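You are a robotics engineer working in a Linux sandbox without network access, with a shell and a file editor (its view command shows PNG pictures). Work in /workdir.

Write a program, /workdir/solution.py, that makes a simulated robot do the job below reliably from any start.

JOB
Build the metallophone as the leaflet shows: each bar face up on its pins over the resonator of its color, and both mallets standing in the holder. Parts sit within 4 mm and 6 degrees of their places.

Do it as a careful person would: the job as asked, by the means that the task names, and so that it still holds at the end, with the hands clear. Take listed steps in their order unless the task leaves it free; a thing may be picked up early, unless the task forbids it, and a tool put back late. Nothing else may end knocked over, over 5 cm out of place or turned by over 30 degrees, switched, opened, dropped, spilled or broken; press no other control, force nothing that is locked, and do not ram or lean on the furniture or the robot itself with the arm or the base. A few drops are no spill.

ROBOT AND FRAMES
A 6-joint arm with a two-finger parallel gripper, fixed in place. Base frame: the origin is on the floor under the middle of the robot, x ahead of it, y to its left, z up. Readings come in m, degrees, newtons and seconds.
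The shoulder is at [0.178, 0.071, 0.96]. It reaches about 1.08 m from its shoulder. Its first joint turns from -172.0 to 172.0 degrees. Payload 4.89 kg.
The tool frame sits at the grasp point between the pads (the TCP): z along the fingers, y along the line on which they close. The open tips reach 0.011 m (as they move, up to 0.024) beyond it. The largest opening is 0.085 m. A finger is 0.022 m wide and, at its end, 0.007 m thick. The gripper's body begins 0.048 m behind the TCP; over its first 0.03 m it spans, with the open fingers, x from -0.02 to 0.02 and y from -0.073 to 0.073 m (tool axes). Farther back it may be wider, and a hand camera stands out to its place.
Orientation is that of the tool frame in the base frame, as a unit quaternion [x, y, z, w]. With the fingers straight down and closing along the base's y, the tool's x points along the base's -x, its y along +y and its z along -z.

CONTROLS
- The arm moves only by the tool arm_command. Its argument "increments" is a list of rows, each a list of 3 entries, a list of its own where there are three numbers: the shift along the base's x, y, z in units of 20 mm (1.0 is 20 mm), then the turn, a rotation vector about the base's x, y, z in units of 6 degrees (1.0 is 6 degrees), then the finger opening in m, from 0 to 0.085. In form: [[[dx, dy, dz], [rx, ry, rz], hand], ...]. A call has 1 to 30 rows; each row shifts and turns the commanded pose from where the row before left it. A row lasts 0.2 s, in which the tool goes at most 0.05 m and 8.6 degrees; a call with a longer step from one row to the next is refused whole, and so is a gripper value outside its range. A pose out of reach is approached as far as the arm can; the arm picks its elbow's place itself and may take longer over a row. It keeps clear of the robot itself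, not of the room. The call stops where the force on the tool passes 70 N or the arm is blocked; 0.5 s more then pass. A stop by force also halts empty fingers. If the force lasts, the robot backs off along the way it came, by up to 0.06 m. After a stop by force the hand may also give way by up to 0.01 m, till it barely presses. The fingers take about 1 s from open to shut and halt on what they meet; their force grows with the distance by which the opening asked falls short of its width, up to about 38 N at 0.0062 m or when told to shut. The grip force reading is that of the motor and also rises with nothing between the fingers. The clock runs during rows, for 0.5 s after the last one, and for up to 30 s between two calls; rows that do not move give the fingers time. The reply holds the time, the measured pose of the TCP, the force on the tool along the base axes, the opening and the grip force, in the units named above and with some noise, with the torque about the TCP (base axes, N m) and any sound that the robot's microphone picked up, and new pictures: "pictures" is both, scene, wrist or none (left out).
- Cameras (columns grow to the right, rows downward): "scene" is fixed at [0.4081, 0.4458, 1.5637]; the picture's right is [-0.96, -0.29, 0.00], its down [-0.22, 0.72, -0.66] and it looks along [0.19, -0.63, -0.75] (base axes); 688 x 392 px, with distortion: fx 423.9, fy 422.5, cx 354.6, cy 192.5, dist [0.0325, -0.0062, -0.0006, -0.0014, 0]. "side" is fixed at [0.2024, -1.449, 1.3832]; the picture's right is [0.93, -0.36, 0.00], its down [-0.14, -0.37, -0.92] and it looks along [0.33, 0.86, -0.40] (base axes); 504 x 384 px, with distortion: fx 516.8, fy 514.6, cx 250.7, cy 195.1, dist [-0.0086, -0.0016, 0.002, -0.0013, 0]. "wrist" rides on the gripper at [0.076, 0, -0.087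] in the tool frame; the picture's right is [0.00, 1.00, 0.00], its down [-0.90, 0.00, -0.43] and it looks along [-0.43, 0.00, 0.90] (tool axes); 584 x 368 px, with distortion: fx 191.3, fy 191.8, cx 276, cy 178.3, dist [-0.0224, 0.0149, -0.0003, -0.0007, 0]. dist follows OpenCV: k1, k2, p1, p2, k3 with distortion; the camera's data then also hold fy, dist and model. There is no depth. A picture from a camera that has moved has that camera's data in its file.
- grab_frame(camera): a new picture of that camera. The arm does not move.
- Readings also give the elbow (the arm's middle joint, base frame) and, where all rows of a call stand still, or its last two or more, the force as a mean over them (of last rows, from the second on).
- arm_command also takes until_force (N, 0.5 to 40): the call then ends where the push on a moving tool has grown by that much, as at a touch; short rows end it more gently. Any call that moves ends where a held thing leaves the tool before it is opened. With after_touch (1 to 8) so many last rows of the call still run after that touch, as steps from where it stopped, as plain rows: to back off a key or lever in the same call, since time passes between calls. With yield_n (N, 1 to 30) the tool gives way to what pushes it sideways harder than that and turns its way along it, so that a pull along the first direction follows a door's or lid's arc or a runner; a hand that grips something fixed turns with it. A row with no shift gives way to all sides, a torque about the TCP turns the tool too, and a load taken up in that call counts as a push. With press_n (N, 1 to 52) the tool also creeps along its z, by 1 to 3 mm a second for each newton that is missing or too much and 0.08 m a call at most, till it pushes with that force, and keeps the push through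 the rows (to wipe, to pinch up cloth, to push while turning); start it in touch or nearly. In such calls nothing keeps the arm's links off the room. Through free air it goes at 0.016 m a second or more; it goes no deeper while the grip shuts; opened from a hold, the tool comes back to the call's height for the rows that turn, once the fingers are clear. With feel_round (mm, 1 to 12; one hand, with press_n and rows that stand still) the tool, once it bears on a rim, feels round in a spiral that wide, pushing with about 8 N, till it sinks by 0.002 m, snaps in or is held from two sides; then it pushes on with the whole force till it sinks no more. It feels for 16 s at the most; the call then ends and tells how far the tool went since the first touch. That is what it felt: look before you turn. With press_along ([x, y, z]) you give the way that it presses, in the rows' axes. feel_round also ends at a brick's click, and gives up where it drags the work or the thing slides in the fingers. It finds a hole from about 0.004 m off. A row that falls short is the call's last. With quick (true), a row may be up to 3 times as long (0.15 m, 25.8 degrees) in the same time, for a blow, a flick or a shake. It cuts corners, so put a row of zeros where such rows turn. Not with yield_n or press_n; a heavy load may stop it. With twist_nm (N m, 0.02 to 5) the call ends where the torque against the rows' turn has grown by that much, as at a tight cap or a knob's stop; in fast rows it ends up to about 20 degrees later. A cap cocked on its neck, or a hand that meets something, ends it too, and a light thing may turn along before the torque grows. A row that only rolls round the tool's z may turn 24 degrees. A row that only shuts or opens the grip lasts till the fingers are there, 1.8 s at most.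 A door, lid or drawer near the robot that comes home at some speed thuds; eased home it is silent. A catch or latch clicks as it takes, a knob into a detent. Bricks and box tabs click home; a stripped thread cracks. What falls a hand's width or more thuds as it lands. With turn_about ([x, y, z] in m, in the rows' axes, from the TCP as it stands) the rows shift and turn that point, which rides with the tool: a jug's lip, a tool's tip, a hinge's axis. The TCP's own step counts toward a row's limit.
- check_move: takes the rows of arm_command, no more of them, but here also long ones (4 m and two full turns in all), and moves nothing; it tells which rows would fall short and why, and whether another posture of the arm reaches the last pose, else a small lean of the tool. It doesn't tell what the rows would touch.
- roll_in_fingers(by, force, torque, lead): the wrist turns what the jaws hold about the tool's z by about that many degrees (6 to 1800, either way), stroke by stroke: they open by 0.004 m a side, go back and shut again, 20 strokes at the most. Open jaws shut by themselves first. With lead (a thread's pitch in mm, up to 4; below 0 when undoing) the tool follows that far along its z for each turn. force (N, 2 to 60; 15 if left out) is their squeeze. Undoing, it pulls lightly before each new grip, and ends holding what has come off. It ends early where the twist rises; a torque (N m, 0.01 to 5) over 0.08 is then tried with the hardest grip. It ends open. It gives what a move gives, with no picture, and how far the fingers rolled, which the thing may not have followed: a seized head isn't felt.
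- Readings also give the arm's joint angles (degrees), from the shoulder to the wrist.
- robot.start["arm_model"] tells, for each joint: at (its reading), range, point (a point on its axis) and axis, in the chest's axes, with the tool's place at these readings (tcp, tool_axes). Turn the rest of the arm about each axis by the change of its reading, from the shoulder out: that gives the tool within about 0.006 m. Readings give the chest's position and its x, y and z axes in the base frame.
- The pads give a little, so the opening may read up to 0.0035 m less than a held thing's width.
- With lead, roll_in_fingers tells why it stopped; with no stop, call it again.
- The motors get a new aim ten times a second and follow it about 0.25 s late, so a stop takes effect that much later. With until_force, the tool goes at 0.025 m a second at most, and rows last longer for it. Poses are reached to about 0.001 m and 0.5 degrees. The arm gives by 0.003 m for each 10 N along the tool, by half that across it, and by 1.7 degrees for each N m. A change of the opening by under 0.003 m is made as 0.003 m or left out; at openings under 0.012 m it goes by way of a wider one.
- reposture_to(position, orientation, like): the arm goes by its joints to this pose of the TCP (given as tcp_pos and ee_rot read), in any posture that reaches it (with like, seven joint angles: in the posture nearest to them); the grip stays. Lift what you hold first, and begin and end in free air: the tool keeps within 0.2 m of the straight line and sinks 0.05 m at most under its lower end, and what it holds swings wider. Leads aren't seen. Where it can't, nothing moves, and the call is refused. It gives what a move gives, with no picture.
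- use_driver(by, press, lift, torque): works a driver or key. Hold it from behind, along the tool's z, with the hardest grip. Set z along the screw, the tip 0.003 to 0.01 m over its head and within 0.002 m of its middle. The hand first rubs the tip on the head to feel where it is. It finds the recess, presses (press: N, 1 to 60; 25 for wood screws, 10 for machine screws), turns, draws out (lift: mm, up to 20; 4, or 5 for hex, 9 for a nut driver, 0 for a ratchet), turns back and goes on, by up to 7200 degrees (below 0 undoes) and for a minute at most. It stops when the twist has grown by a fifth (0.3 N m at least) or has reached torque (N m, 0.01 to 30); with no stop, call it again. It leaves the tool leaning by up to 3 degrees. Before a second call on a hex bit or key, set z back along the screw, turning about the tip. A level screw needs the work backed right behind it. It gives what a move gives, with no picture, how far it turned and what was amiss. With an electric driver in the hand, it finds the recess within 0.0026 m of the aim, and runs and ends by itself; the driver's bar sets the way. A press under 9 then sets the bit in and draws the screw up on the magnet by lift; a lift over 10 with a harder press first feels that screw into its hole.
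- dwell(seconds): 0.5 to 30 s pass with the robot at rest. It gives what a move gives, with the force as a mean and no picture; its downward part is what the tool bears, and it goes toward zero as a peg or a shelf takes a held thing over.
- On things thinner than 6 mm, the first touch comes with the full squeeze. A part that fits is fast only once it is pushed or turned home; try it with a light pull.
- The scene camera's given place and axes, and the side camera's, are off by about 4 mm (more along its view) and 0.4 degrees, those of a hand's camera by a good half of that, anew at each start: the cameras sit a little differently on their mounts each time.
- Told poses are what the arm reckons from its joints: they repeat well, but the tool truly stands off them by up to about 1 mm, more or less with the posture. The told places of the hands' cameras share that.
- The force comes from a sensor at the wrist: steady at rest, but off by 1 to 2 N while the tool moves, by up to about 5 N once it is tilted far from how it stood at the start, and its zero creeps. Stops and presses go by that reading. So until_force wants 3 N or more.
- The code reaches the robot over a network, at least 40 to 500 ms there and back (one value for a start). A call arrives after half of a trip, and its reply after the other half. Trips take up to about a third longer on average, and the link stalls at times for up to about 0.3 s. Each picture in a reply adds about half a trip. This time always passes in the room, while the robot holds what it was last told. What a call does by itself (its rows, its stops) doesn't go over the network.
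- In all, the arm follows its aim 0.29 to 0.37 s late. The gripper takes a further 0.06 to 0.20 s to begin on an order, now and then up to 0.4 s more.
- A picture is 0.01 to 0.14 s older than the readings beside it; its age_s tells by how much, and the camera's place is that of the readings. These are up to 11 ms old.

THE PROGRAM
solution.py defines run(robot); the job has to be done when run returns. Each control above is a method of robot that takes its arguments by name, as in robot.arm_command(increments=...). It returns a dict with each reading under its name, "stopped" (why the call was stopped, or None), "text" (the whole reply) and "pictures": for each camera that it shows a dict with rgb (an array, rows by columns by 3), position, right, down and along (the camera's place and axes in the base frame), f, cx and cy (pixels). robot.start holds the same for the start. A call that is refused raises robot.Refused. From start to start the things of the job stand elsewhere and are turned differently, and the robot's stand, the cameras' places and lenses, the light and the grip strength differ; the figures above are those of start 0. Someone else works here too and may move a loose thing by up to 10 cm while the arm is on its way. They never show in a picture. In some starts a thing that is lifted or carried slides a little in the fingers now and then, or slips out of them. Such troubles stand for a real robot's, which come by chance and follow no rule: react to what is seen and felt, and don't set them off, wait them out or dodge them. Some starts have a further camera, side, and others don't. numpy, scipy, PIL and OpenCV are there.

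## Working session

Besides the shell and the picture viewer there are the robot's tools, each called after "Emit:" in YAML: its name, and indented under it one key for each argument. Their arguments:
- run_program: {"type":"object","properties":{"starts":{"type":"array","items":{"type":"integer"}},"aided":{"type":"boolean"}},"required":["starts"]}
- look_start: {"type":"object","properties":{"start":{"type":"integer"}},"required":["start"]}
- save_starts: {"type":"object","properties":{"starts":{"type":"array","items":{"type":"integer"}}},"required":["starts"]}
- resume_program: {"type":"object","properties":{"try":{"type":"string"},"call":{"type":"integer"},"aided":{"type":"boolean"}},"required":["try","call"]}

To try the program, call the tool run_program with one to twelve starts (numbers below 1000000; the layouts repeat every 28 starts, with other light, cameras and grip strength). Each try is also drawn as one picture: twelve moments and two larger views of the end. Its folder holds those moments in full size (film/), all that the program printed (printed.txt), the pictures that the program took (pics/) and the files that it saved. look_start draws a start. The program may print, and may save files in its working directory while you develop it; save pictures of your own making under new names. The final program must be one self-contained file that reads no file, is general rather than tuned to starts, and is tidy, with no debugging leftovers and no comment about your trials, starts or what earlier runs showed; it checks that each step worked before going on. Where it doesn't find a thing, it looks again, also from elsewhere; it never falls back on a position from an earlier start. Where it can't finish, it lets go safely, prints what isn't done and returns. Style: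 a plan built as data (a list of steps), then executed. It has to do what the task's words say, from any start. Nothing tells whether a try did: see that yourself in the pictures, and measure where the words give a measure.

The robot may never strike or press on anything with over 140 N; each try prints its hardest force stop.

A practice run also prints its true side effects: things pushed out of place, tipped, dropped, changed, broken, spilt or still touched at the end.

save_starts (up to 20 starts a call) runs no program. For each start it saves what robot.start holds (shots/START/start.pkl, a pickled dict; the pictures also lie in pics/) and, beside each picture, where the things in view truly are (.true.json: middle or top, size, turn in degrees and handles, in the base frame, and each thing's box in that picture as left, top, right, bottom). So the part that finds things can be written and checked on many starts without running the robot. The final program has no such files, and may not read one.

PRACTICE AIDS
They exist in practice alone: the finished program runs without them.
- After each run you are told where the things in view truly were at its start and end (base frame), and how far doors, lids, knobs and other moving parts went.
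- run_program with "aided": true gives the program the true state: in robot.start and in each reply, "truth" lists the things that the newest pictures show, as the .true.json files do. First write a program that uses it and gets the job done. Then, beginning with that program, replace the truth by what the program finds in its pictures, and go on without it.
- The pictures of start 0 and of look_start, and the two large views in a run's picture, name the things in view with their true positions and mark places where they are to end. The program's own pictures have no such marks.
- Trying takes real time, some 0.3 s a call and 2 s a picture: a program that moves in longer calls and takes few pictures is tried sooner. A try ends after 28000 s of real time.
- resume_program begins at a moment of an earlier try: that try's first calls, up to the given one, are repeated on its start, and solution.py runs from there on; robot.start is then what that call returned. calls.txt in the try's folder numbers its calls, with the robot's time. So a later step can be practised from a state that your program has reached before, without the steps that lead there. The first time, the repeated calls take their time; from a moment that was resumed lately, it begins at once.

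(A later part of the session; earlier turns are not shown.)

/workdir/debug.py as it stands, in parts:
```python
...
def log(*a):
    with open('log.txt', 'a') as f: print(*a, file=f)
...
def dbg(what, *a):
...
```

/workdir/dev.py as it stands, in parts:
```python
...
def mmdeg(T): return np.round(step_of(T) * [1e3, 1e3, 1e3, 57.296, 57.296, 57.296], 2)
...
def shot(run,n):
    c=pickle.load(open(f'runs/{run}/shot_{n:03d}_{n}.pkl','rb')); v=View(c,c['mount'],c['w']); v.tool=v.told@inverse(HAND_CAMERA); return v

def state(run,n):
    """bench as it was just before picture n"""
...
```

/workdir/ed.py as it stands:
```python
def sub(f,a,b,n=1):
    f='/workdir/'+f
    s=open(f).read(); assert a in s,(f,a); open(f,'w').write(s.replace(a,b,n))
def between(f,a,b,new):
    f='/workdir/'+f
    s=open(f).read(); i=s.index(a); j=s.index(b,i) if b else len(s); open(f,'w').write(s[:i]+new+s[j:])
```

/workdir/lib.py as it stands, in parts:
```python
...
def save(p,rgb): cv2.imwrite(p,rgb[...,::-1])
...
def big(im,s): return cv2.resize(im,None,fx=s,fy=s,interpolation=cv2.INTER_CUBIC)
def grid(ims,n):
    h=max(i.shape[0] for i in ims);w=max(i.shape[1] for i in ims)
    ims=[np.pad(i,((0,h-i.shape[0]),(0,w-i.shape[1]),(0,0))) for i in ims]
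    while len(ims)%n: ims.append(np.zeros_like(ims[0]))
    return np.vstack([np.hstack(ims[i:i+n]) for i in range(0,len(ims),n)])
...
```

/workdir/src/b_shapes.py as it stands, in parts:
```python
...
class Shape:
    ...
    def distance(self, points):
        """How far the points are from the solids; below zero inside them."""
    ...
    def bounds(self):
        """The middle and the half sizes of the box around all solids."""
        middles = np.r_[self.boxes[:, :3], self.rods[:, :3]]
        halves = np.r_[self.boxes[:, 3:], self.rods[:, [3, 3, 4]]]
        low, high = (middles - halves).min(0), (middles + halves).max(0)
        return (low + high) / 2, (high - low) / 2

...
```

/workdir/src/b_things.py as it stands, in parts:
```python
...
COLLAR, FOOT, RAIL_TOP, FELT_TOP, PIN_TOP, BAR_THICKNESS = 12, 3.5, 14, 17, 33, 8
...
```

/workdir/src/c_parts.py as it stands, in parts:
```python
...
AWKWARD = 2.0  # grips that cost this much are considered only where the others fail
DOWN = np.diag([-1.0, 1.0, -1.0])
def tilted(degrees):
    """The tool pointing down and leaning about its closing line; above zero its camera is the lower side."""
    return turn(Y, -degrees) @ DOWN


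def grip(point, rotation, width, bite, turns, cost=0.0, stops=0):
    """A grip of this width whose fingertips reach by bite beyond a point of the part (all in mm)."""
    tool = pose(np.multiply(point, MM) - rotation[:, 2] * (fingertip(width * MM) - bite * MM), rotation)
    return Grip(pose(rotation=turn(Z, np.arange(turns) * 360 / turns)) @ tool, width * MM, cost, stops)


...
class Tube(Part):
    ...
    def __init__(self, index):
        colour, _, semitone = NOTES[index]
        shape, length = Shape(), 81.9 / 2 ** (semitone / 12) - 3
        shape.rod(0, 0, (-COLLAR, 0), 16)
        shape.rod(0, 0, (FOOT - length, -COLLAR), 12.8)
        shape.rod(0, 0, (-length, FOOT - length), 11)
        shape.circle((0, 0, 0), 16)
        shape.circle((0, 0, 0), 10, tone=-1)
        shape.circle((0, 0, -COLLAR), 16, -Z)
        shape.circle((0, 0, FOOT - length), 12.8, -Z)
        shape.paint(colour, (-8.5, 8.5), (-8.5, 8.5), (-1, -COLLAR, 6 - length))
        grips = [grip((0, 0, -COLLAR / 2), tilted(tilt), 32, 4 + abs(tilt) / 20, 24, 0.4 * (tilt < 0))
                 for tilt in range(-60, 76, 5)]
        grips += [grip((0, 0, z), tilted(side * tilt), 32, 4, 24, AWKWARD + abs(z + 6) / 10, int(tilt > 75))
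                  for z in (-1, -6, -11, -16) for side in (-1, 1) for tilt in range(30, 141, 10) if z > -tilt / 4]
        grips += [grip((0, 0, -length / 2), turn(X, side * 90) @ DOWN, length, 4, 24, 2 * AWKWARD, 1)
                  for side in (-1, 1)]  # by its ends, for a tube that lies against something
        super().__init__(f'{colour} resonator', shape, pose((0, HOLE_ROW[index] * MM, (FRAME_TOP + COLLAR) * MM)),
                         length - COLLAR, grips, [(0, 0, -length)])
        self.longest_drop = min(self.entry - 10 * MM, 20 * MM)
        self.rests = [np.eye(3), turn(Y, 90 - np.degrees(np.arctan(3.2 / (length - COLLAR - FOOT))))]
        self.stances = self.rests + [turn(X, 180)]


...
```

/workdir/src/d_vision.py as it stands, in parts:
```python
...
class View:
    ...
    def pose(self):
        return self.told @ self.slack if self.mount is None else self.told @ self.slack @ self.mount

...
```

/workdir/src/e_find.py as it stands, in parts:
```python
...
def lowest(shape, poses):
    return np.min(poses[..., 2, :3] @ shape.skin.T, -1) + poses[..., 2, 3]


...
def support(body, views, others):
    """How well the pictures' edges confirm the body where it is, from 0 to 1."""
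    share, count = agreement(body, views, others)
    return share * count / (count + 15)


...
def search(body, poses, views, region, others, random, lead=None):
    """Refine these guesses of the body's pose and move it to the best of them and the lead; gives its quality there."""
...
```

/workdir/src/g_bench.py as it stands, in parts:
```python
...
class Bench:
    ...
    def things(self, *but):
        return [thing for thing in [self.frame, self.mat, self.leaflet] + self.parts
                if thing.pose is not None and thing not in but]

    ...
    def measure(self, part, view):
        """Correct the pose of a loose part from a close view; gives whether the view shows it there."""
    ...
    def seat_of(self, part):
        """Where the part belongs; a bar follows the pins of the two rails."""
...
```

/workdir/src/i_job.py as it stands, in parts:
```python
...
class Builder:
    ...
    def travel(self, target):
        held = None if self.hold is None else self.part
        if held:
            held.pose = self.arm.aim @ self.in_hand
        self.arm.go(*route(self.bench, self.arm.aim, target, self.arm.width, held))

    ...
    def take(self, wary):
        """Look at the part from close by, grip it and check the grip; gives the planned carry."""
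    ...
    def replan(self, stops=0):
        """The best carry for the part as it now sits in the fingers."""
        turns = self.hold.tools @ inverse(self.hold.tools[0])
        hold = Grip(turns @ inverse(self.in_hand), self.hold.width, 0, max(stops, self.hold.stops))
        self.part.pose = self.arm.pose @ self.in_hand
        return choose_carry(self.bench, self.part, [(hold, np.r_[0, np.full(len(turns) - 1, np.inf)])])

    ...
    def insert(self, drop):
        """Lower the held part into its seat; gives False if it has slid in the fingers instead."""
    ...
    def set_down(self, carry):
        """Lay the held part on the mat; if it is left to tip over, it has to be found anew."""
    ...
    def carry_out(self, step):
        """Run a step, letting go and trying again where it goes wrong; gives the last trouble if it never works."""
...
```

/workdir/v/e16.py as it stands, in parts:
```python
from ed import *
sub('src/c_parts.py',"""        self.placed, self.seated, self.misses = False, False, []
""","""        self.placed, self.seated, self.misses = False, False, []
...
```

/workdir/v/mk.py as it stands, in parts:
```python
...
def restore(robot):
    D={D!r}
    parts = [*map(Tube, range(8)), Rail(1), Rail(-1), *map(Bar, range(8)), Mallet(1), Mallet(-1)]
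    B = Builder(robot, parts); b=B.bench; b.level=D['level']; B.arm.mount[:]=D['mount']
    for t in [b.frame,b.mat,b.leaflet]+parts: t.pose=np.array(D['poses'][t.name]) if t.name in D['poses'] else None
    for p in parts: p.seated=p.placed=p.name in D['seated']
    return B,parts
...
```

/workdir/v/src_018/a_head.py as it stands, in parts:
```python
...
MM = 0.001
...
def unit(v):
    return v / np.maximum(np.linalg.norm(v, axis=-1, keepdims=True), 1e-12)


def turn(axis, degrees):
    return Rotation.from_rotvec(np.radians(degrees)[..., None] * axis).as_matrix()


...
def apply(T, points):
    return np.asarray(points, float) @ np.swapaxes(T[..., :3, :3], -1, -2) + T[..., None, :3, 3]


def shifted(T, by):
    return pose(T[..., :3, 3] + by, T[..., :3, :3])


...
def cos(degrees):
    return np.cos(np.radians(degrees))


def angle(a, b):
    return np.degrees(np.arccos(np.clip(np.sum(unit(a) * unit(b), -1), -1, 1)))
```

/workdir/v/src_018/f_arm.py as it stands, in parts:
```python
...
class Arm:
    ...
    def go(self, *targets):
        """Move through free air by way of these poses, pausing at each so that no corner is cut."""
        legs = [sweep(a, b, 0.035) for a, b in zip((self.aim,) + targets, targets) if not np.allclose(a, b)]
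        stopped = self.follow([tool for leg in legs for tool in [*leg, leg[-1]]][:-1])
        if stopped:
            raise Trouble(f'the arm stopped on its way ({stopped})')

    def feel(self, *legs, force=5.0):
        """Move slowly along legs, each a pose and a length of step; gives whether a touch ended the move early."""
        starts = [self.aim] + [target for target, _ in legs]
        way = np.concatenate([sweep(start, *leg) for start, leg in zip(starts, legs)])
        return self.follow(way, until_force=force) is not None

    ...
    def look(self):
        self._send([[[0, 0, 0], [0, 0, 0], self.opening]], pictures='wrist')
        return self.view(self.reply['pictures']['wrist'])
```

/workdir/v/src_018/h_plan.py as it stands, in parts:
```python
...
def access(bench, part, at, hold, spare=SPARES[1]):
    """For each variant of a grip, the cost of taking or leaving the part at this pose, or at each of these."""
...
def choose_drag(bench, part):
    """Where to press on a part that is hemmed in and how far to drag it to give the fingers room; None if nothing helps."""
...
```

View /workdir/v/a.png

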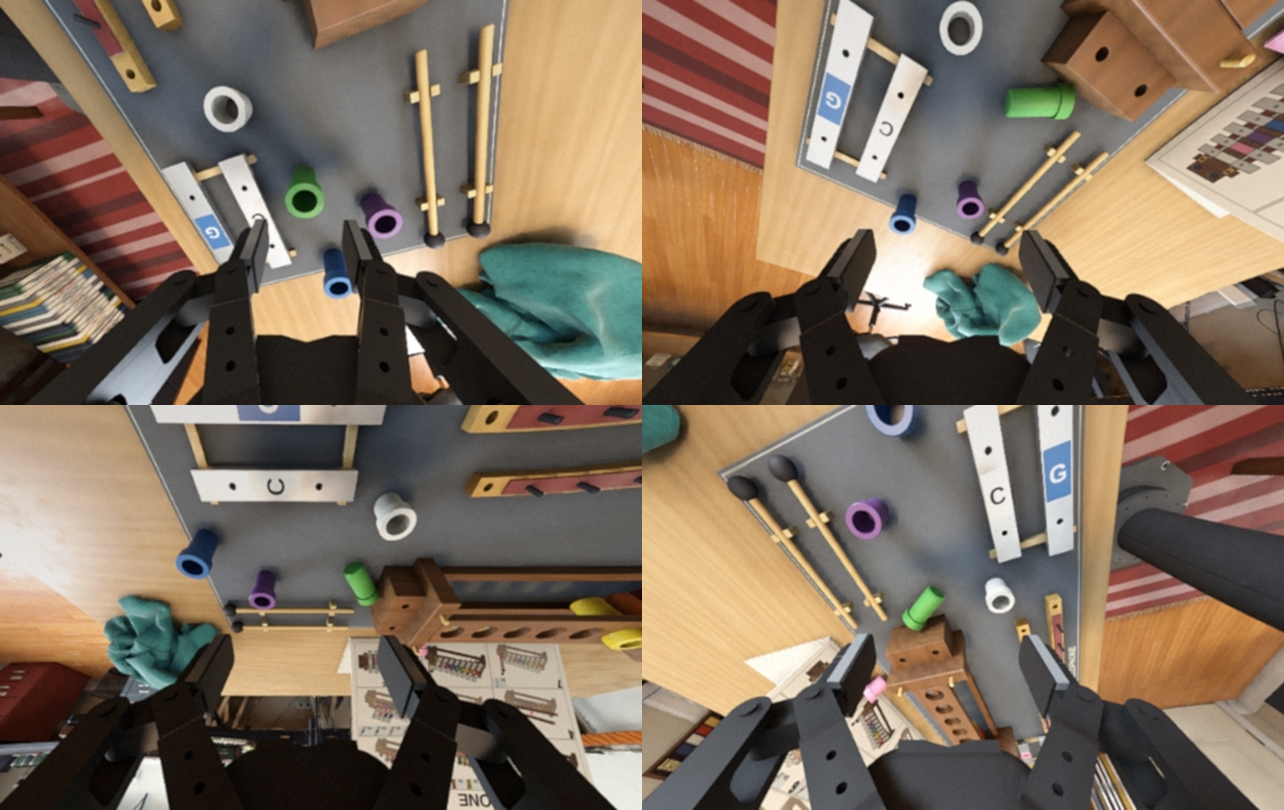

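```bash
cd /workdir; cat v/p1.py; cat dev.py; cat src/b_things.py; cat src/b_shapes.py
```

```text
import sys,time; sys.path.insert(0,'.')
from dev import *
import os
def mk():
    return [Tube(i) for i in range(8)]+[Rail(1),Rail(-1)]+[Bar(i) for i in range(8)]+[Mallet(1),Mallet(-1)]
def run(r):
    P,mount=pickle.load(open(f'v/fd_{r}.pkl','rb')); parts=mk(); b=Bench(parts)
    for t in [b.frame,b.mat,b.leaflet]+parts: t.pose=P.get(t.name)
    b.frame.pose[2,3]-=.001; b.level=b.frame.pose[2,3]; out=r+': '; t0=time.time()
    for p in parts:
        for k in range(3):
            if p.pose is None: out+=f'| {p.name} none '; break
            c,sp=choose_take(b,p)
            if c.grip is None: out+=f'| {p.name} INFEASIBLE '; break
            goal=b.seat_of(p) if c.rest is None else c.rest
            t1,t2=p.pose@c.grip.tools[c.take],goal@c.grip.tools[c.leave]
            if c.cost>2.2 or k: out+=f'| {p.name[:8]} {c.cost:.1f} t{angle(t1[:3,2],-Z):.0f}>{angle(t2[:3,2],-Z):.0f} '+(f'd{c.drop*1e3:.0f} ' if c.rest is None else f'REST{c.drop*1e3:.0f} ')+(f'g{c.grip.cost:.1f} ' if c.grip.cost>.9 else '')+('tight ' if sp<.005 else '')
            if c.rest is None: break
            p.pose=c.rest
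        p.pose=b.seat_of(p); p.seated=True
    print(out,f'{time.time()-t0:.0f}s',flush=True)
from multiprocessing import Pool
R=[r[3:-4] for r in sorted(os.listdir('v')) if any(r.startswith('fd_'+a) for a in sys.argv[1:])]
with Pool(2) as p: p.map(run,R,1)
import glob,pickle,numpy as np,cv2,re
from lib import *
def dbg(*a): pass
for f in sorted(glob.glob('src/*.py')):
    exec(compile(open(f).read(),f,'exec'))
np.set_printoptions(precision=4,suppress=True,linewidth=160)
def shots(run): return {re.sub(r'.*shot_\d+_|\.pkl','',f):pickle.load(open(f,'rb')) for f in sorted(glob.glob(f'runs/{run}/shot_*.pkl'))}
def draw(view,bodies,others=None,s=2,crop=None,mask=True):
    im=view.rgb.copy()
    if mask: im[view.free==0]=im[view.free==0]*.6+[0,0,90]
    im=big(im.clip(0,255).astype(np.uint8),s)
    for b in bodies:
        if b.pose is None: continue
        e=visible_edges(view,b,others if others is not None else bodies)
        for u,v in view.project(apply(b.pose,e.places)):
            cv2.circle(im,(int(((u+.5)*s-.5)*8),int(((v+.5)*s-.5)*8)),int(4*s*.9),(0,255,255),-1,cv2.LINE_AA,3)
    if crop: x0,y0,x1,y1=[int(c*s) for c in crop]; im=im[y0:y1,x0:x1]
    return im
def mmdeg(T): return np.round(step_of(T) * [1e3, 1e3, 1e3, 57.296, 57.296, 57.296], 2)
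def nominal(F,n):
    parts=[*map(Tube,range(8)),Rail(1),Rail(-1),*map(Bar,range(8)),Mallet(1),Mallet(-1)]
    b=Bench(parts); b.frame.pose=pose(F); b.level=F[2]
    for p in parts[:n]: p.pose=b.seat_of(p); p.seated=True
    return b
def shot(run,n):
    c=pickle.load(open(f'runs/{run}/shot_{n:03d}_{n}.pkl','rb')); v=View(c,c['mount'],c['w']); v.tool=v.told@inverse(HAND_CAMERA); return v

def state(run,n):
    """bench as it was just before picture n"""
    c=pickle.load(open(f'runs/{run}/shot_{n:03d}_{n}.pkl','rb')); s=c['state']
    b=Bench([*map(Tube,range(8)),Rail(1),Rail(-1),*map(Bar,range(8)),Mallet(1),Mallet(-1)]); b.level=s['level']
    for t in [b.frame,b.mat,b.leaflet]+b.parts: t.pose=s['poses'].get(t.name)
    for p in b.parts: p.seated=p.name in s['seated']
    v=shot(run,n); b.part=next((p for p in b.parts if p.name==s['part']),None); b.in_hand=s['in_hand']
    if b.in_hand is not None: b.part.pose=v.tool@b.in_hand
    return b,v
class Body:
    """A shape at a pose, which is None until it has been found."""

    stances = [np.eye(3)]  # the ways it lies on a flat top, with its length along x
    repeats = np.zeros((0, 3))  # shifts that leave it looking much the same
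    rolls = False  # whether it is round about its z axis
    letter = None  # what is printed on its face

    def __init__(self, name, shape, at=None):
        self.name, self.shape, self.pose = name, shape, at

    @property
    def middle(self):
        return apply(self.pose, [self.shape.bounds[0]])[0]

    @property
    def room_axes(self):
        """The room's axes at the body's middle, as a pose in its own frame."""
        return pose(self.shape.bounds[0], self.pose[:3, :3].T)

    def distance(self, points, limit=0.03):
        """How far the points are from this body, up to the limit."""
        local, (middle, half) = apply(inverse(self.pose), points), self.shape.bounds
        near = np.all(np.abs(local - middle) < half + np.asarray(limit)[..., None], -1)
        found = np.full(near.shape, np.inf)
        if near.any():
            found[near] = self.shape.distance(local[near])
        return np.minimum(found, limit)

    def hides(self, eye, points, skin):
        back = inverse(self.pose)
        local, eye = apply(back, points), apply(back, [eye])[0]
        middle, half = self.shape.bounds
        near = np.linalg.norm(np.cross(unit(local - eye), middle - eye), axis=1) < np.linalg.norm(half)
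        hidden = np.zeros(len(points), bool)
        if near.any():
            hidden[near] = self.shape.hides(eye, local[near], skin)
        return hidden


# The kit, in millimetres. The frame's origin is on the mat under the middle of its row of holes,
# and its y axis points to its wide end.
NOTES = [('red', 'low C', 0), ('orange', 'D', 2), ('yellow', 'E', 4), ('green', 'F', 5),
         ('blue', 'G', 7), ('purple', 'A', 9), ('pink', 'B', 11), ('white', 'high C', 12)]
HOLE_ROW = 140 - 40.0 * np.arange(8)
FRAME_TOP, HOLDER_TOP, HOLDER_FLOOR, MAT_THICKNESS = 76, 54, 8, 9
PEG_Y, PEG_HEIGHT, RAIL_SLANT = 171, 12, 0.0588
COLLAR, FOOT, RAIL_TOP, FELT_TOP, PIN_TOP, BAR_THICKNESS = 12, 3.5, 14, 17, 33, 8
MALLET_X, MALLET_Y = 24, -200


def rail_x(y):
    """How far the rails run from the frame's middle line."""
    return 46.25 + RAIL_SLANT * y


class Frame(Body):
    stances, repeats = [turn(Z, 90)], np.outer((-0.04, 0.04), Y)

    def __init__(self):
        shape = Shape()
        shape.box((-26, 26), (-161, 161), (FRAME_TOP - 10, FRAME_TOP), 0.5)
        shape.box((-76, 76), (161, 181), (0, FRAME_TOP), 0.5)
        shape.box((-55.5, 55.5), (-161, -181), (0, FRAME_TOP), 0.5)
        shape.box((-42, 42), (-181, -218), (0, HOLDER_TOP), 0.5)
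        for side in (-1, 1):
            shape.box((side * 34, side * 44), (-161, 161), (6, 16), 0)
            shape.circle((side * MALLET_X, MALLET_Y, HOLDER_TOP), 4.4, tone=-1)
            for y in (PEG_Y, -PEG_Y):
                shape.rod(side * rail_x(y), y, (FRAME_TOP, FRAME_TOP + PEG_HEIGHT - 1), 3, 1)
        for y in HOLE_ROW:
            shape.circle((0, y, FRAME_TOP), 13.6)
        shape.paint('walnut', (-20, 20), np.linspace(-200, 170, 12), [FRAME_TOP - 7])
        super().__init__('frame', shape)


class Mat(Body):
    """The kit's mat along x, with the battens for the bars and the cradles for the mallets."""

    def __init__(self):
        shape = Shape()
        shape.box((-439.5, 439.5), (-168, 168), (-MAT_THICKNESS, 0))
        for x in (-391.5, -268, 268, 391.5):
            shape.box((x - 4, x + 4), (64 if x < 0 else -158, 160), (0, 7), 0)
        for x, y in product((-372, -260), (-96, -144)):
            shape.box((x - 4, x + 4), (y - 12, y + 12), (0, 11), 0)
        shape.paint('grey', np.linspace(-425, 425, 7), (-155, 155), [0])
        super().__init__('mat', shape)


class Leaflet(Body):
    stances = [turn(X, 60)]

    def __init__(self):
        shape = Shape()
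        shape.box((-210, 210), (0, 297), (-3, 0))
        shape.box((-209, 209), (1, 296), (-60, -1), 0)
        shape.paint('white', np.linspace(-203, 203, 5), (6, 100, 200, 291), [0])
        super().__init__('leaflet', shape)


# ---------------------------------------------------------------- models of the things

Outline = namedtuple('Outline', 'places tangents outs tones weights')


class Shape:
    """Solids (boxes, and rods along z), with the edges and colours that a picture shows of them.

    It is built in millimetres. An edge has a tone: -1 where the feature is darker than what
    surrounds it, +1 where it is lighter, 0 for either.
    """

    def __init__(self):
        self.boxes, self.rods, self.colours = np.zeros((0, 6)), np.zeros((0, 5)), {}
        self.edges, self.flanks = np.zeros((0, 14)), np.zeros((0, 9))

    def _edge(self, places, tangents, outs, faces, tone, weight):
        columns = np.broadcast_arrays(places * MM, tangents, outs, faces)
        self.edges = np.r_[self.edges, np.hstack(columns + (np.tile([tone, weight], (len(places), 1)),))]

    def _flank(self, middle, axis, radius, tone, weight=1.0):
        self.flanks = np.r_[self.flanks, [[*np.multiply(middle, MM), *axis, side * radius * MM, tone, weight] for side in (-1, 1)]]

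    def line(self, a, b, faces=(Z, Z), weight=1.0):
        a, b = np.array(a, float), np.array(b, float)
        count = max(2, round(np.linalg.norm(b - a) / 4))
        self._edge(a + np.outer((np.arange(count) + 0.5) / count, b - a), unit(b - a), *faces, 0, weight)

    def circle(self, centre, radius, face=Z, tone=0):
        count = 12 if radius < 7 else 28
        outs = turn(Z, 360 * (np.arange(count) + 0.5) / count) @ X
        self._edge(centre + radius * outs, np.cross(Z, outs), outs, face, tone, 1)

    def box(self, xs, ys, zs, weight=1.0):
        low, high = np.array([sorted(xs), sorted(ys), sorted(zs)], float).T
        self.boxes = np.r_[self.boxes, [np.r_[low + high, high - low] * MM / 2]]
        for corner, axis in product(product((0, 1), repeat=3), range(3)):
            if weight and not corner[axis] and high[axis] - low[axis] > 4:
                a, faces = np.where(corner, high, low), np.delete(np.diag(2.0 * np.array(corner) - 1), axis, 0)
                self.line(a, np.where(np.arange(3) == axis, high, a), faces, weight)

    def rod(self, x, y, zs, radius, tone=0):
        self.rods = np.r_[self.rods, [np.array([x, y, np.mean(zs), radius, np.ptp(zs) / 2]) * MM]]
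        count = max(3, round(np.ptp(zs) / 3))
        for z in min(zs) + np.ptp(zs) * (np.arange(count) + 0.5) / count:
            self._flank((x, y, z), Z, radius, tone)

    def ball(self, z, radius):
        self.rods = np.r_[self.rods, [np.array([0, 0, z, 0.9 * radius, 0.8 * radius]) * MM]]
        for axis in product((-1, 0, 1), (-1, 0, 1), (0.2, 1.2)):
            self._flank((0, 0, z), unit(np.array(axis)), radius, -1, 2.5)

    def paint(self, colour, xs, ys, zs, face=0 * Z, unseen=1.0):
        """Note spots of this colour; with a face, they show only from that side, and count as unseen from the other."""
        self.colours[colour] = np.array(list(product(xs, ys, zs))) * MM, face, unseen

    def outline(self, eye, stride=1):
        """The edge points for an eye at this place, or for each of several; those turned away weigh nothing."""
        eye, edges, flanks = eye[..., None, :], self.edges[::stride], self.flanks[::stride]
        sight = eye - edges[:, :3]
        facing = np.maximum(np.sum(sight * edges[:, 6:9], -1), np.sum(sight * edges[:, 9:12], -1)) > 0
        fixed = [np.broadcast_to(edges[:, k:k + 3], sight.shape) for k in (0, 3, 6)]
        axes, radii = flanks[:, 3:6], flanks[:, 6:7]
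        across = np.cross(axes, eye - flanks[:, :3])
        share = np.minimum(np.abs(radii) / np.maximum(np.linalg.norm(across, axis=-1, keepdims=True), 1e-9), 0.999)
        outs = share * np.cross(unit(across), axes) + np.sign(radii) * np.sqrt(1 - share ** 2) * unit(across)
        rounded = [flanks[:, :3] + np.abs(radii) * outs, np.broadcast_to(axes, outs.shape), outs]
        return Outline(*(np.concatenate(pair, -2) for pair in zip(fixed, rounded)), np.r_[edges[:, 12], flanks[:, 7]],
                       np.concatenate([facing * edges[:, 13], np.broadcast_to(flanks[:, 8], outs.shape[:-1])], -1))

    def hides(self, eye, points, skin):
        """Which points lie behind the solids, taken as thinner by skin, for an eye at this place."""
        rays = points - eye
        rays[np.abs(rays) < 1e-9] = 1e-9
        hidden = np.zeros(len(points), bool)
        for box in self.boxes:
            a, b = (box[:3] - box[3:] + skin - eye) / rays, (box[:3] + box[3:] - skin - eye) / rays
            enter, leave = np.minimum(a, b).max(1), np.maximum(a, b).min(1)
            hidden |= (enter < leave) & (enter < 1) & (leave > 0)
        flat = np.sum(rays[:, :2] ** 2, 1)
        for x, y, z, radius, half in self.rods:
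            offset = eye[:2] - (x, y)
            middle = -(rays[:, :2] @ offset) / flat
            square = middle ** 2 - (offset @ offset - (radius - skin) ** 2) / flat
            span = np.sqrt(np.maximum(square, 0))
            a, b = (z - half + skin - eye[2]) / rays[:, 2], (z + half - skin - eye[2]) / rays[:, 2]
            enter, leave = np.maximum(middle - span, np.minimum(a, b)), np.minimum(middle + span, np.maximum(a, b))
            hidden |= (square > 0) & (enter < leave) & (enter < 1) & (leave > 0)
        return hidden

    def distance(self, points):
        """How far the points are from the solids; below zero inside them."""
        overs = [np.abs(points - box[:3]) - box[3:] for box in self.boxes]
        for x, y, z, radius, half in self.rods:
            overs.append(np.stack([np.hypot(points[..., 0] - x, points[..., 1] - y) - radius,
                                   np.abs(points[..., 2] - z) - half], -1))
        return np.min([np.linalg.norm(np.maximum(over, 0), axis=-1) + np.minimum(over.max(-1), 0)
                       for over in overs], 0)

    @cached_property
    def bounds(self):
        """The middle and the half sizes of the box around all solids."""
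        middles = np.r_[self.boxes[:, :3], self.rods[:, :3]]
        halves = np.r_[self.boxes[:, 3:], self.rods[:, [3, 3, 4]]]
        low, high = (middles - halves).min(0), (middles + halves).max(0)
        return (low + high) / 2, (high - low) / 2

    @cached_property
    def skin(self):
        """Points spread over the solids' surfaces."""
        rings = turn(Z, np.arange(0, 360, 45)) @ X
        found = [self.edges[::3, :3]]
        for x, y, z, radius, half in self.rods:
            found += [(x, y, z + level) + radius * rings for level in np.linspace(-half, half, 2 + int(half / 0.008))]
        return np.concatenate(found)

    @cached_property
    def core(self):
        """Points spread through the solids."""
        middle, half = self.bounds
        points = middle + half * np.random.default_rng(0).uniform(-1, 1, (4000, 3))
        return points[self.distance(points) < -0.5 * MM][:60]

    def surface(self, random, count):
        """Random points on and in the solids."""
        points = self.bounds[0] + self.bounds[1] * random.uniform(-1, 1, (count, 3))
        return points[self.distance(points) < 0][:int(count * min(1, self.bounds[1].max() / 0.2) ** 3)]
```

```bash
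cd /workdir; cat > v/h1.py <<'EOF'
# how often has a fallen part no grip?  h1.py Class count
import sys,time; sys.path.insert(0,'.')
from dev import *
import os
from multiprocessing import Pool
RUNS=['021_start52','021_start34','021_start42','021_start56','020_start69','020_start39','020_start53','018_start32','018_start45','018_start50']
def base(run):
    for n in range(12,22):
        b,v=state(run,n)
        if b.part is not None: return b
def free(b,p,T):
    pts=apply(T,np.r_[p.shape.skin,p.shape.core])
    return min(t.distance(pts).min() for t in b.things(p))>-0.3*MM
def sample(cls,seed):
    R=np.random.default_rng(seed); b=base(RUNS[seed%len(RUNS)])
    idx=R.choice([i for i,p in enumerate(b.parts) if type(p).__name__==cls]); p=b.parts[idx]
    for q in b.parts[:idx]: q.pose=b.seat_of(q); q.seated=True
    src=p.middle; seat=b.seat_of(p)[:3,3]
    for _ in range(3000):
        st=p.stances[R.choice(len(p.stances),p={'Tube':[.05,.85,.1],'Bar':[.5,.5,0,0],'Rail':[.5,.5],'Mallet':[0,1]}[cls])]
        rot=turn(Z,R.uniform(0,360))@st; s=R.choice([0,R.uniform(0,1)])
        at=src+s*(seat-src)+R.normal(0,.045,3)
        T=pose(at-rot@p.shape.bounds[0],rot); T=shifted(T,(b.level-lowest(p.shape,T))*Z)
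        ins=np.abs(apply(inverse(b.mat.pose),[at])[0])[:2]
        if ins[0]>.44 or ins[1]>.168 or not free(b,p,T): continue
        d=unit(np.cross(T[:3,2],Z))*R.choice([-1,1]) if p.rolls and abs(T[2,2])<.5 else turn(Z,R.uniform(0,360))@X
        for k in range(int(R.uniform(0,60))):
            if not free(b,p,shifted(T,d*MM)): break
            T=shifted(T,d*MM)
        p.pose=T; return b,p
    return None,None
def one(a):
    cls,seed=a; b,p=sample(cls,seed)
    if b is None: return None
    c=min(access(b,p,p.pose,h).min() for h in p.grips)
    how='grip' if np.isfinite(c) else 'none'
    if how=='none' and p.drag and abs(p.pose[2,2])>cos(35) and choose_drag(b,p): how='drag'
    return seed,how,p.name,((p.middle-b.frame.pose[:3,3])*1e3).round().tolist(),round(angle(p.pose[:3,2],Z))
if __name__=='__main__':
    for cls in sys.argv[1].split(','):
        t0=time.time()
        with Pool(2) as P: out=[o for o in P.map(one,[(cls,s) for s in range(int(sys.argv[2]))]) if o]
        print(cls,len(out),{h:sum(o[1]==h for o in out) for h in ('grip','drag','none')},round(time.time()-t0),'s')
        for o in [o for o in out if o[1]=='none'][:14]: print('  ',o)
EOF
export OMP_NUM_THREADS=1; timeout 550 python3 v/h1.py Tube,Bar,Rail,Mallet 100
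```

```text
Tube 100 {'grip': 83, 'drag': 0, 'none': 17} 49 s
   (0, 'none', 'pink resonator', [-2.0, -78.0, 15.0], 83)
   (14, 'none', 'orange resonator', [-2.0, 6.0, 15.0], 87)
   (21, 'none', 'yellow resonator', [-49.0, -420.0, 15.0], 86)
   (28, 'none', 'purple resonator', [7.0, -122.0, 15.0], 84)
   (39, 'none', 'white resonator', [-66.0, -205.0, 15.0], 82)
   (44, 'none', 'purple resonator', [10.0, -126.0, 15.0], 84)
   (45, 'none', 'white resonator', [81.0, -156.0, 19.0], 180)
   (46, 'none', 'blue resonator', [-55.0, -237.0, 15.0], 85)
   (47, 'none', 'red resonator', [-6.0, -350.0, 15.0], 87)
   (53, 'none', 'pink resonator', [7.0, -113.0, 15.0], 83)
   (58, 'none', 'blue resonator', [3.0, -26.0, 15.0], 85)
   (63, 'none', 'green resonator', [9.0, -44.0, 29.0], 180)
   (67, 'none', 'pink resonator', [-11.0, -28.0, 15.0], 83)
   (77, 'none', 'red resonator', [-55.0, -369.0, 39.0], 180)
Bar 98 {'grip': 90, 'drag': 0, 'none': 8} 64 s
   (5, 'none', 'A bar', [71.0, 212.0, 4.0], 180)
   (41, 'none', 'A bar', [10.0, -27.0, 4.0], 180)
   (49, 'none', 'low C bar', [2.0, 50.0, 4.0], 180)
   (54, 'none', 'E bar', [17.0, 72.0, 4.0], 180)
   (84, 'none', 'A bar', [1.0, -23.0, 4.0], 0)
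   (85, 'none', 'A bar', [10.0, 5.0, 4.0], 0)
   (89, 'none', 'B bar', [-81.0, -46.0, 4.0], 0)
   (93, 'none', 'high C bar', [-74.0, -141.0, 4.0], 180)
Rail 100 {'grip': 96, 'drag': 0, 'none': 4} 49 s
   (27, 'none', 'far pin rail', [-103.0, -84.0, 8.0], 90)
   (36, 'none', 'far pin rail', [-100.0, -24.0, 8.0], 90)
   (77, 'none', 'far pin rail', [-81.0, -18.0, 8.0], 90)
   (97, 'none', 'far pin rail', [-163.0, -84.0, 8.0], 90)
Mallet 100 {'grip': 98, 'drag': 0, 'none': 2} 55 s
   (62, 'none', 'far mallet', [97.0, -234.0, 7.0], 88)
   (86, 'none', 'near mallet', [72.0, -376.0, 7.0], 88)
```

```bash
cd /workdir; cp -r src v/src_021; python3 - <<'EOF'
from ed import *
sub('src/c_parts.py',"""        grips += [grip((0, 0, -length / 2), turn(X, side * 90) @ DOWN, length, 4, 24, 2 * AWKWARD, 1)
                  for side in (-1, 1)]  # by its ends, for a tube that lies against something
""","""        grips += [grip((0, 0, z), tilted(side * tilt), 25.6, 4, 24, AWKWARD + 1, 1)  # below its collar, for one that has fallen
                  for z in np.arange(6 - length, -COLLAR - 12, 8) for side in (-1, 1) for tilt in range(60, 166, 15)]
        grips += [grip((0, 0, -length / 2), turn(X, side * 90) @ turn(Z, yaw) @ DOWN, length, 4, 24, 2 * AWKWARD, 1)
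                  for side in (-1, 1) for yaw in (0,)]  # by its ends, for one that lies against something
""")
EOF
python3 - <<'EOF'
import re
s=open('/workdir/v/h1.py').read()
s=s.replace("""    return seed,how""","""    if how=='none' and np.isfinite(min(access(b,p,p.pose,h,2*MM).min() for h in p.grips)): how='tight'
    if how=='none':
        for q in b.things(p,b.mat,b.leaflet,*b.built):
            if q.distance(apply(p.pose,p.shape.skin),.1).min()<.06:
                T,q.pose=q.pose,None
                ok=np.isfinite(min(access(b,p,p.pose,h).min() for h in p.grips)); q.pose=T
                if ok: how='clear'; break
    return seed,how""").replace("('grip','drag','none')","('grip','drag','tight','clear','none')")
s=s.replace("not free(b,p,T): continue","not free(b,p,T) or (abs(at[0]-b.frame.pose[0,3])<.04 and abs(at[1]-b.frame.pose[1,3])<.17): continue")
open('/workdir/v/h1.py','w').write(s)
EOF
export OMP_NUM_THREADS=1; timeout 570 python3 v/h1.py Tube,Bar,Rail,Mallet 160
```

```text
Tube 160 {'grip': 158, 'drag': 0, 'tight': 1, 'clear': 0, 'none': 1} 99 s
   (139, 'none', 'green resonator', [62.0, -78.0, 15.0], 86)
Bar 157 {'grip': 143, 'drag': 0, 'tight': 0, 'clear': 1, 'none': 13} 123 s
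   (5, 'none', 'A bar', [71.0, 212.0, 4.0], 180)
   (84, 'none', 'A bar', [-81.0, -82.0, 4.0], 0)
   (85, 'none', 'A bar', [94.0, 176.0, 4.0], 180)
   (89, 'none', 'B bar', [-81.0, -46.0, 4.0], 0)
   (93, 'none', 'high C bar', [-74.0, -141.0, 4.0], 180)
   (105, 'none', 'E bar', [95.0, 113.0, 4.0], 0)
   (115, 'none', 'A bar', [-31.0, 225.0, 4.0], 0)
   (121, 'none', 'E bar', [-73.0, 50.0, 4.0], 180)
   (123, 'none', 'low C bar', [-21.0, 217.0, 4.0], 0)
   (141, 'none', 'F bar', [-82.0, 55.0, 4.0], 180)
   (144, 'none', 'E bar', [-77.0, 3.0, 4.0], 180)
   (149, 'none', 'E bar', [67.0, -3.0, 4.0], 180)
   (151, 'none', 'A bar', [-61.0, 18.0, 4.0], 180)
Rail 160 {'grip': 153, 'drag': 0, 'tight': 0, 'clear': 3, 'none': 4} 83 s
   (36, 'none', 'far pin rail', [-100.0, -24.0, 8.0], 90)
   (77, 'none', 'far pin rail', [-81.0, -18.0, 8.0], 90)
   (135, 'none', 'far pin rail', [-106.0, -88.0, 8.0], 90)
   (142, 'none', 'far pin rail', [-92.0, -97.0, 8.0], 90)
Mallet 160 {'grip': 154, 'drag': 0, 'tight': 1, 'clear': 1, 'none': 4} 95 s
   (62, 'none', 'far mallet', [97.0, -234.0, 7.0], 88)
   (86, 'none', 'near mallet', [72.0, -376.0, 7.0], 88)
   (104, 'none', 'near mallet', [93.0, -346.0, 7.0], 88)
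   (118, 'none', 'far mallet', [85.0, -421.0, 7.0], 88)
```

```bash
cd /workdir; cat v/d1.py; echo ------; cat v/mk.py; echo -----; cat build.sh; cat debug.py; grep -n "STEP\|pic" runs/021_start52/log.txt | sed -n '25,40p' | cut -c1-140; grep -n 'STEP fit the low C' -A6 runs/021_start77/log.txt | cut -c1-150; grep -n 'STEP fit the G' -B3 -A6 runs/021_start77/log.txt | cut -c1-150
```

```text
from dev import *
import time
n=int(re.search(r'pic(\d+)',[l for l in open('runs/014_start0/log.txt') if ' c251 ' in l][0]).group(1))
b,v=state('014_start0',n); p=b.part
print(p.name,p.pose[:3,3],[q.pose[:3,3] for q in b.parts if q.name=='high C bar'])
t=time.time(); c,s=choose_take(b,p); print(c.cost,time.time()-t)
r=choose_drag(b,p); print(r,time.time()-t)
print(b.measure(p,v), angle(p.pose[:3,2],Z))
p.pose=shifted(p.pose,r[1]); c,s=choose_take(b,p); print(c.cost,s,c.rest is None)
------
# mk.py run picN [lost] : writes v/tail.py that restores the bench as it was at that picture and goes on with the plan
import sys,pickle,base64
r,n=sys.argv[1],int(sys.argv[2]); lost='lost' in sys.argv
c=pickle.load(open(f'runs/{r}/shot_{n:03d}_{n}.pkl','rb')); s=c['state']
D=dict(poses={k:v.tolist() for k,v in s['poses'].items()},seated=s['seated'],level=float(s['level']),mount=c['mount'].tolist(),part=s['part'])
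open('v/tail.py','w').write(f'''
def restore(robot):
    D={D!r}
    parts = [*map(Tube, range(8)), Rail(1), Rail(-1), *map(Bar, range(8)), Mallet(1), Mallet(-1)]
    B = Builder(robot, parts); b=B.bench; b.level=D['level']; B.arm.mount[:]=D['mount']
    for t in [b.frame,b.mat,b.leaflet]+parts: t.pose=np.array(D['poses'][t.name]) if t.name in D['poses'] else None
    for p in parts: p.seated=p.placed=p.name in D['seated']
    return B,parts
def run(robot):
    builder,parts=restore(robot)
    plan = [(f'fit the {{part.name}}', partial(builder.install, part)) for part in parts if not part.seated]
    plan += [('inspect the instrument', builder.inspect)]
    for number, (name, step) in enumerate(plan):
        dbg('STEP', name)
        problem = builder.carry_out(step)
        if problem:
            print(f'Could not {{name}}: {{problem}}.')
            return
    print('The metallophone is built.')
''')
-----
#!/bin/bash
# build.sh [final] : concatenates src/*.py into solution.py; dev builds keep '#dbg' lines and append debug.py (+ $TAIL)
cd /workdir
if [ "$1" = final ]; then cat src/*.py | grep -v '#dbg$' > solution.py
else cat src/*.py debug.py $TAIL > solution.py; fi
python -m py_compile solution.py && wc -l solution.py


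import pickle, time
np.set_printoptions(precision=4, suppress=True, linewidth=200)
_N = [0, 0]; _B = []
def log(*a):
    with open('log.txt', 'a') as f: print(*a, file=f)
def mmdeg(T): return np.round(step_of(T) * [1e3, 1e3, 1e3, 57.296, 57.296, 57.296], 2)
def dbg(what, *a):
    if what == 'picture':
        arm, view, picture = a
        c = dict(picture); c['w'] = min(arm.width, OPEN); c['mount'] = arm.mount.copy(); c['truth'] = arm.reply.get('truth')
        view.n = _N[0]
        import gc
        if not _B: _B.extend(o for o in gc.get_objects() if type(o).__name__ == 'Builder' and hasattr(o, 'bench'))
        if _B: b = _B[0]; c['state'] = dict(poses={t.name: t.pose for t in b.bench.things()}, seated=[p.name for p in b.bench.parts if p.seated], level=b.bench.level, in_hand=b.in_hand if b.hold else None, part=b.part and b.part.name)
        pickle.dump(c, open(f'shot_{_N[0]:03d}_{_N[0]}.pkl', 'wb')); _N[0] += 1
    elif what == 'sent':
        arm, rows, o = a; r = arm.reply; _N[1] += 1
        log(f"   c{_N[1]} t={r['time_s']:.1f} n={len(rows)} p={np.round(arm.pose[:3,3]*1e3,1)} f={r['ft_force']} w={r['gripper_width']*1e3:.1f} g={r['grasp_force']}", o or '', r['stopped'] or '', r.get('sound') or '', f'pic{_N[0]}' if 'pictures' in o else '')
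    else:
        log(what, *a)
134:   c51 t=175.5 n=1 p=[749.8  -2.8 913.3] f=[-0.1, -0.1, 0.5] w=31.9 g=34.8 {'pictures': 'wrist'}   pic22
143:   c55 t=185.6 n=1 p=[751.  -3. 905.] f=[-0.4, 0.0, 0.2] w=40.3 g=0.1 {'pictures': 'wrist'}   pic23
146:STEP fit the yellow resonator
150:   c57 t=192.1 n=1 p=[ 728.1 -538.   874.2] f=[0.0, 0.1, 0.5] w=46.5 g=0.1 {'pictures': 'wrist'}   pic24
157:   c61 t=203.4 n=1 p=[751.6 -44.8 924.8] f=[-0.4, -0.1, 0.2] w=31.6 g=34.8 {'pictures': 'wrist'}   pic25
162:   c63 t=206.9 n=1 p=[750.5 -43.6 907.5] f=[-0.4, 0.4, 0.6] w=31.6 g=35.1 {'pictures': 'wrist'}   pic26
171:   c67 t=216.6 n=1 p=[750.7 -43.5 905.3] f=[-0.2, 0.4, 0.1] w=39.5 g=0.1 {'pictures': 'wrist'}   pic27
174:STEP fit the green resonator
178:   c69 t=222.8 n=1 p=[ 666.7 -425.2  871.1] f=[-0.4, 0.5, 0.5] w=46.5 g=0.1 {'pictures': 'wrist'}   pic28
189:   c75 t=235.3 n=1 p=[ 672.3 -436.2  914.6] f=[-0.4, 0.8, 0.1] w=85.1 g=0.0 {'pictures': 'wrist'}   pic29
192:   c77 t=239.3 n=1 p=[ 635.1 -425.2  912.2] f=[-1.2, 0.6, 0.3] w=85.1 g=0.1 {'pictures': 'wrist'}   pic30
195:   c79 t=243.5 n=1 p=[ 670.  -414.5  914.9] f=[-0.8, -0.6, 0.2] w=85.1 g=0.0 {'pictures': 'wrist'}   pic31
205:   c83 t=255.2 n=1 p=[ 672.8 -437.7  915.7] f=[-0.7, 0.4, 0.6] w=85.1 g=0.0 {'pictures': 'wrist'}   pic32
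208:   c85 t=259.2 n=1 p=[ 635.2 -426.4  912.6] f=[-1.3, 0.7, 0.3] w=85.1 g=0.0 {'pictures': 'wrist'}   pic33
211:   c87 t=263.4 n=1 p=[ 671.  -414.7  914.9] f=[-0.8, -0.3, 0.5] w=85.1 g=0.1 {'pictures': 'wrist'}   pic34
221:   c91 t=274.8 n=1 p=[ 672.9 -437.4  915.6] f=[-0.6, 0.4, 0.6] w=85.1 g=0.1 {'pictures': 'wrist'}   pic35
373:STEP fit the low C bar
374-carry low C bar 0.65 0 0 False 0.0015 [  0.     0.    16.03   0.   180.     0.  ]
375-   c154 t=369.3 n=12 p=[768.6 208.2 829.4] f=[-0.9, -0.3, 0.0] w=39.9 g=0.0    
376-   off [-0.1 -0.2 -0.8] [0.16 0.   0.18]
377-   c155 t=370.2 n=1 p=[768.6 208.1 829.7] f=[-0.8, -0.4, 0.0] w=39.9 g=0.1 {'pictures': 'wrist'}   pic55
378-measure low C bar [0.82 0.99] [-0.44  0.56 -0.1  -0.    0.   -0.05]
379-   c156 t=373.5 n=12 p=[769.6 208.9 780.2] f=[0.0, -0.6, 0.2] w=39.9 g=0.0 {'until_force': 5.0}   
482-   c201 t=469.9 n=1 p=[799.9 -83.3 916.5] f=[-0.3, -0.1, -0.7] w=34.0 g=0.0 {'pictures': 'wrist'}   pic70
483-register [-0.05  0.22  0.64 -0.13  0.09 -0.05] True
484-verify F bar 0.84 0.9 [-0.37 -0.65  0.02  0.02  0.35  0.11] True
485:STEP fit the G bar
486-carry G bar 2.04 0 0 False 0.0015 [   5.     0.    17.8   -0.  -168.    -0. ]
487-   c202 t=474.6 n=16 p=[ 547.5 -450.7  822.1] f=[0.0, -0.7, -1.1] w=39.9 g=0.1    
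488-   off [1.  0.4 0.8] [ 0.11  0.11 -0.02]
489-   c203 t=475.5 n=1 p=[ 547.5 -450.6  822.3] f=[0.2, -0.7, -1.2] w=39.9 g=0.1 {'pictures': 'wrist'}   pic71
490-measure G bar [0.86] [ 0.42 -0.39  0.14  0.02  0.05  0.29]
491-   c204 t=478.7 n=12 p=[ 567.8 -441.5  776.9] f=[0.2, -1.0, -1.1] w=39.9 g=0.0 {'until_force': 5.0}   
```

```bash
cd /workdir; sed -i 's/turn(X, side \* 90) @ turn(Z, yaw) @ DOWN, length, 4, 24, 2 \* AWKWARD, 1)/turn(X, side * 90) @ DOWN, length, 4, 24, 2 * AWKWARD, 1)/; s/for side in (-1, 1) for yaw in (0,)\]  # by its ends/for side in (-1, 1)]  # by its ends/' src/c_parts.py; sed -n 70,76p runs/021_start52/calls.txt | cut -c1-150; python3 v/mk.py 021_start52 29; python3 - <<'EOF'
s=open('/workdir/v/tail.py').read()
s=s[:s.index('def run(robot)')]+'''
def run(robot):
    B,parts=restore(robot); b=B.bench; arm=B.arm
    dbg('STEP green'); print(B.carry_out(partial(B.install,parts[3])))
    p=B.part=parts[17]
    B.take(True); B.set_down(B.replan(stops=1))
    for name,lean,x,head in [('straight',np.eye(3),0,90),('about x',turn(X,30),0,-90),('about y',turn(Y,30),0,90),('end',np.eye(3),50,0)]:
        dbg('STEP',name)
        g=grip((x,0,0),lean@DOWN,0,0,2); c=access(b,p,shifted(p.pose,.005*Z),g,0); k=c.argmin(); tool=p.pose@g.tools[k]
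        arm.opening=0; B.travel(shifted(tool,.05*Z)); b.measure(p,arm.look()); tool=p.pose@g.tools[k]; before=p.pose
        drag=p.pose[:3,:3]@turn(Z,head)@X*.015
        print(name,c,arm.feel((shifted(tool,12*MM*Z),5*MM),(shifted(tool,-6*MM*Z),1.5*MM)),arm.reply['ft_force'])
        low=shifted(arm.aim,-2*MM*Z); print(arm.feel((low,1*MM),(shifted(low,drag),3*MM),force=25),arm.reply['ft_force'])
        arm.go(shifted(arm.aim,.05*Z)); v=arm.look(); best=[]
        for s in (0,.33,.66,1):
            p.pose=shifted(before,s*drag); b.measure(p,v); best.append((support(p,[v],b.things()),s,p.pose))
        sc,s,p.pose=max(best,key=lambda t:t[0]); print('  moved',round(sc,2),mmdeg(inverse(before)@p.pose))
'''
open('/workdir/v/tail.py','w').write(s)
EOF
TAIL=v/tail.py ./build.sh
```

```text
70 226.4 s arm_command
71 228.4 s arm_command
72 230.1 s arm_command
73 231.4 s arm_command
74 234.2 s arm_command
75 235.3 s arm_command
76 238.2 s arm_command
1919 solution.py
```

Emit:
resume_program:
  try: "021_start52"
  call: 75

```text
start 52: the program ran to its end; ended at 431 s after 66 calls; force stops 0; side effects: none; picture: runs/022_start52/film.png
truly, at the start (base frame, m): pin rail middle [0.56, -0.12, 0.765], turned -90.0 degrees; pin rail middle [0.6, -0.09, 0.765], turned -88.0 degrees; low c tone bar middle [0.718, 0.21, 0.76], turned -90.0 degrees; red resonator middle [0.728, -0.416, 0.788], turned -90.0 degrees; d tone bar middle [0.55, 0.21, 0.76], turned -90.0 degrees; orange resonator middle [0.668, -0.476, 0.784], turned -90.0 degrees; e tone bar middle [0.83, 0.21, 0.76], turned -90.0 degrees; yellow resonator middle [0.728, -0.536, 0.78], turned -90.0 degrees; f tone bar middle [0.606, 0.21, 0.76], turned -90.0 degrees; green resonator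 middle [0.666, -0.424, 0.778], turned 152.0 degrees; g tone bar middle [0.55, -0.45, 0.76], turned -90.0 degrees; blue resonator middle [0.668, -0.536, 0.775], turned -90.0 degrees; a tone bar middle [0.774, 0.21, 0.76], turned -90.0 degrees; purple resonator middle [0.728, -0.476, 0.772], turned -90.0 degrees; b tone bar middle [0.662, 0.21, 0.76], turned -90.0 degrees; pink resonator middle [0.889, -0.202, 0.762], turned 94.0 degrees
truly, at the end (base frame, m): pin rail middle [0.56, -0.12, 0.765], turned -90.0 degrees; pin rail middle [0.6, -0.09, 0.765], turned -88.0 degrees; low c tone bar middle [0.718, 0.21, 0.76], turned -90.0 degrees; red resonator middle [0.751, 0.037, 0.798], turned -55.0 degrees; d tone bar middle [0.55, 0.21, 0.76], turned -90.0 degrees; orange resonator middle [0.75, -0.002, 0.802], turned -66.0 degrees; e tone bar middle [0.83, 0.21, 0.76], turned -90.0 degrees; yellow resonator middle [0.75, -0.042, 0.806], turned -57.0 degrees; f tone bar middle [0.606, 0.21, 0.76], turned -90.0 degrees; green resonator middle [0.75, -0.082, 0.808], turned 4.0 degrees; g tone bar middle [0.55, -0.45, 0.76], turned -90.0 degrees; blue resonator middle [0.668, -0.536, 0.775], turned -90.0 degrees; a tone bar middle [0.774, 0.21, 0.76], turned -90.0 degrees; purple resonator middle [0.728, -0.476, 0.772], turned -90.0 degrees; b tone bar middle [0.662, 0.21, 0.76], turned -90.0 degrees; pink resonator middle [0.889, -0.202, 0.762], turned 94.0 degrees
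None
straight [0.1057 0.037 ] True [-0.1, 0.6, 1.1]
False [-3.9, 0.5, 6.9]
  moved 0.81 [-0.1  -0.69 -0.28 -0.    0.    0.04]
about x [0.8176    inf] True [-1.8, 0.8, 0.5]
False [-1.3, 0.7, 0.3]
  moved 0.74 [ 0.01 -0.11 -0.1   0.   -0.   -0.01]
about y [0.708  0.7837] True [-0.6, -0.9, 1.1]
False [-8.6, -1.8, 6.7]
  moved 0.82 [-0.14  0.19  0.05  0.    0.    0.04]
end [0.0382 0.1008] True [0.0, 0.0, 0.1]
False [-2.1, 3.0, 5.6]
  moved 0.81 [-0.11  0.02 -0.12  0.    0.   -0.01]
```

```bash
cd /workdir; for f in runs/01[4-9]*/log.txt runs/02[01]*/log.txt; do grep -H -E "not where it was|met something|did not get hold|has been moved" $f | head -2 | cut -c1-110; done; for r in 021_start34:yellow 021_start76:blue; do grep "find ${r#*:}" runs/${r%:*}/log.txt | cut -c1-100; done; export OMP_NUM_THREADS=1; python3 v/d1.py; python3 - <<'EOF'
from dev import *
n=int(re.search(r'pic(\d+)',[l for l in open('runs/014_start0/log.txt') if ' c251 ' in l][0]).group(1))
save('v/a.png',grid([big(shot('014_start0',k).rgb.astype(np.uint8),1.1) for k in (n-1,n)],2))
EOF
```

```text
runs/014_start0/log.txt:TROUBLE it is not where it was
runs/014_start0/log.txt:TROUBLE the fingers did not get hold of it
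runs/014_start10/log.txt:TROUBLE it is not where it was
runs/014_start13/log.txt:TROUBLE it is not where it was
runs/014_start13/log.txt:TROUBLE it is not where it was
runs/014_start19/log.txt:TROUBLE the frame is not where it was first seen
runs/014_start19/log.txt:TROUBLE the frame is not where it was first seen
runs/014_start25/log.txt:TROUBLE it is not where it was
runs/014_start25/log.txt:TROUBLE the fingers met something on their way to it
runs/014_start9/log.txt:TROUBLE the fingers did not get hold of it
runs/015_start49/log.txt:TROUBLE the fingers did not get hold of it
runs/015_start57/log.txt:TROUBLE it is not where it was
runs/015_start57/log.txt:TROUBLE it is not where it was
runs/018_start32/log.txt:TROUBLE it is not where it was
runs/020_start53/log.txt:TROUBLE the fingers did not get hold of it
runs/020_start85/log.txt:TROUBLE the fingers did not get hold of it
runs/020_start85/log.txt:TROUBLE it is not where it was
runs/021_start34/log.txt:TROUBLE the fingers met something on their way to it
runs/021_start52/log.txt:TROUBLE the fingers did not get hold of it
runs/021_start76/log.txt:TROUBLE it is not where it was
find yellow resonator 0.9 [ -21.4 -434.9   30.9] 0.0 0
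find yellow resonator 0.92 [   8.8 -414.6   31.5] 0.0 0
find blue resonator 0.71 [ -83.1 -433.3   27.2] 0.0 0
find blue resonator 0.85 [ -80.8 -365.1   26.2] 0.0 0
G bar [ 0.5704 -0.5975  0.7637] [array([ 0.6071, -0.5992,  0.7634])]
8.175788550402933 6.68718957901001
(array([[-1.    ,  0.    ,  0.    ,  0.    ],
       [ 0.    ,  1.    ,  0.    ,  0.    ],
       [ 0.    ,  0.    , -1.    ,  0.0242],
       [ 0.    ,  0.    ,  0.    ,  1.    ]]), array([-0.014,  0.   ,  0.   ])) 7.118775129318237
True 0.0005084514173240571
1.2857173284730647 0.007 True
```

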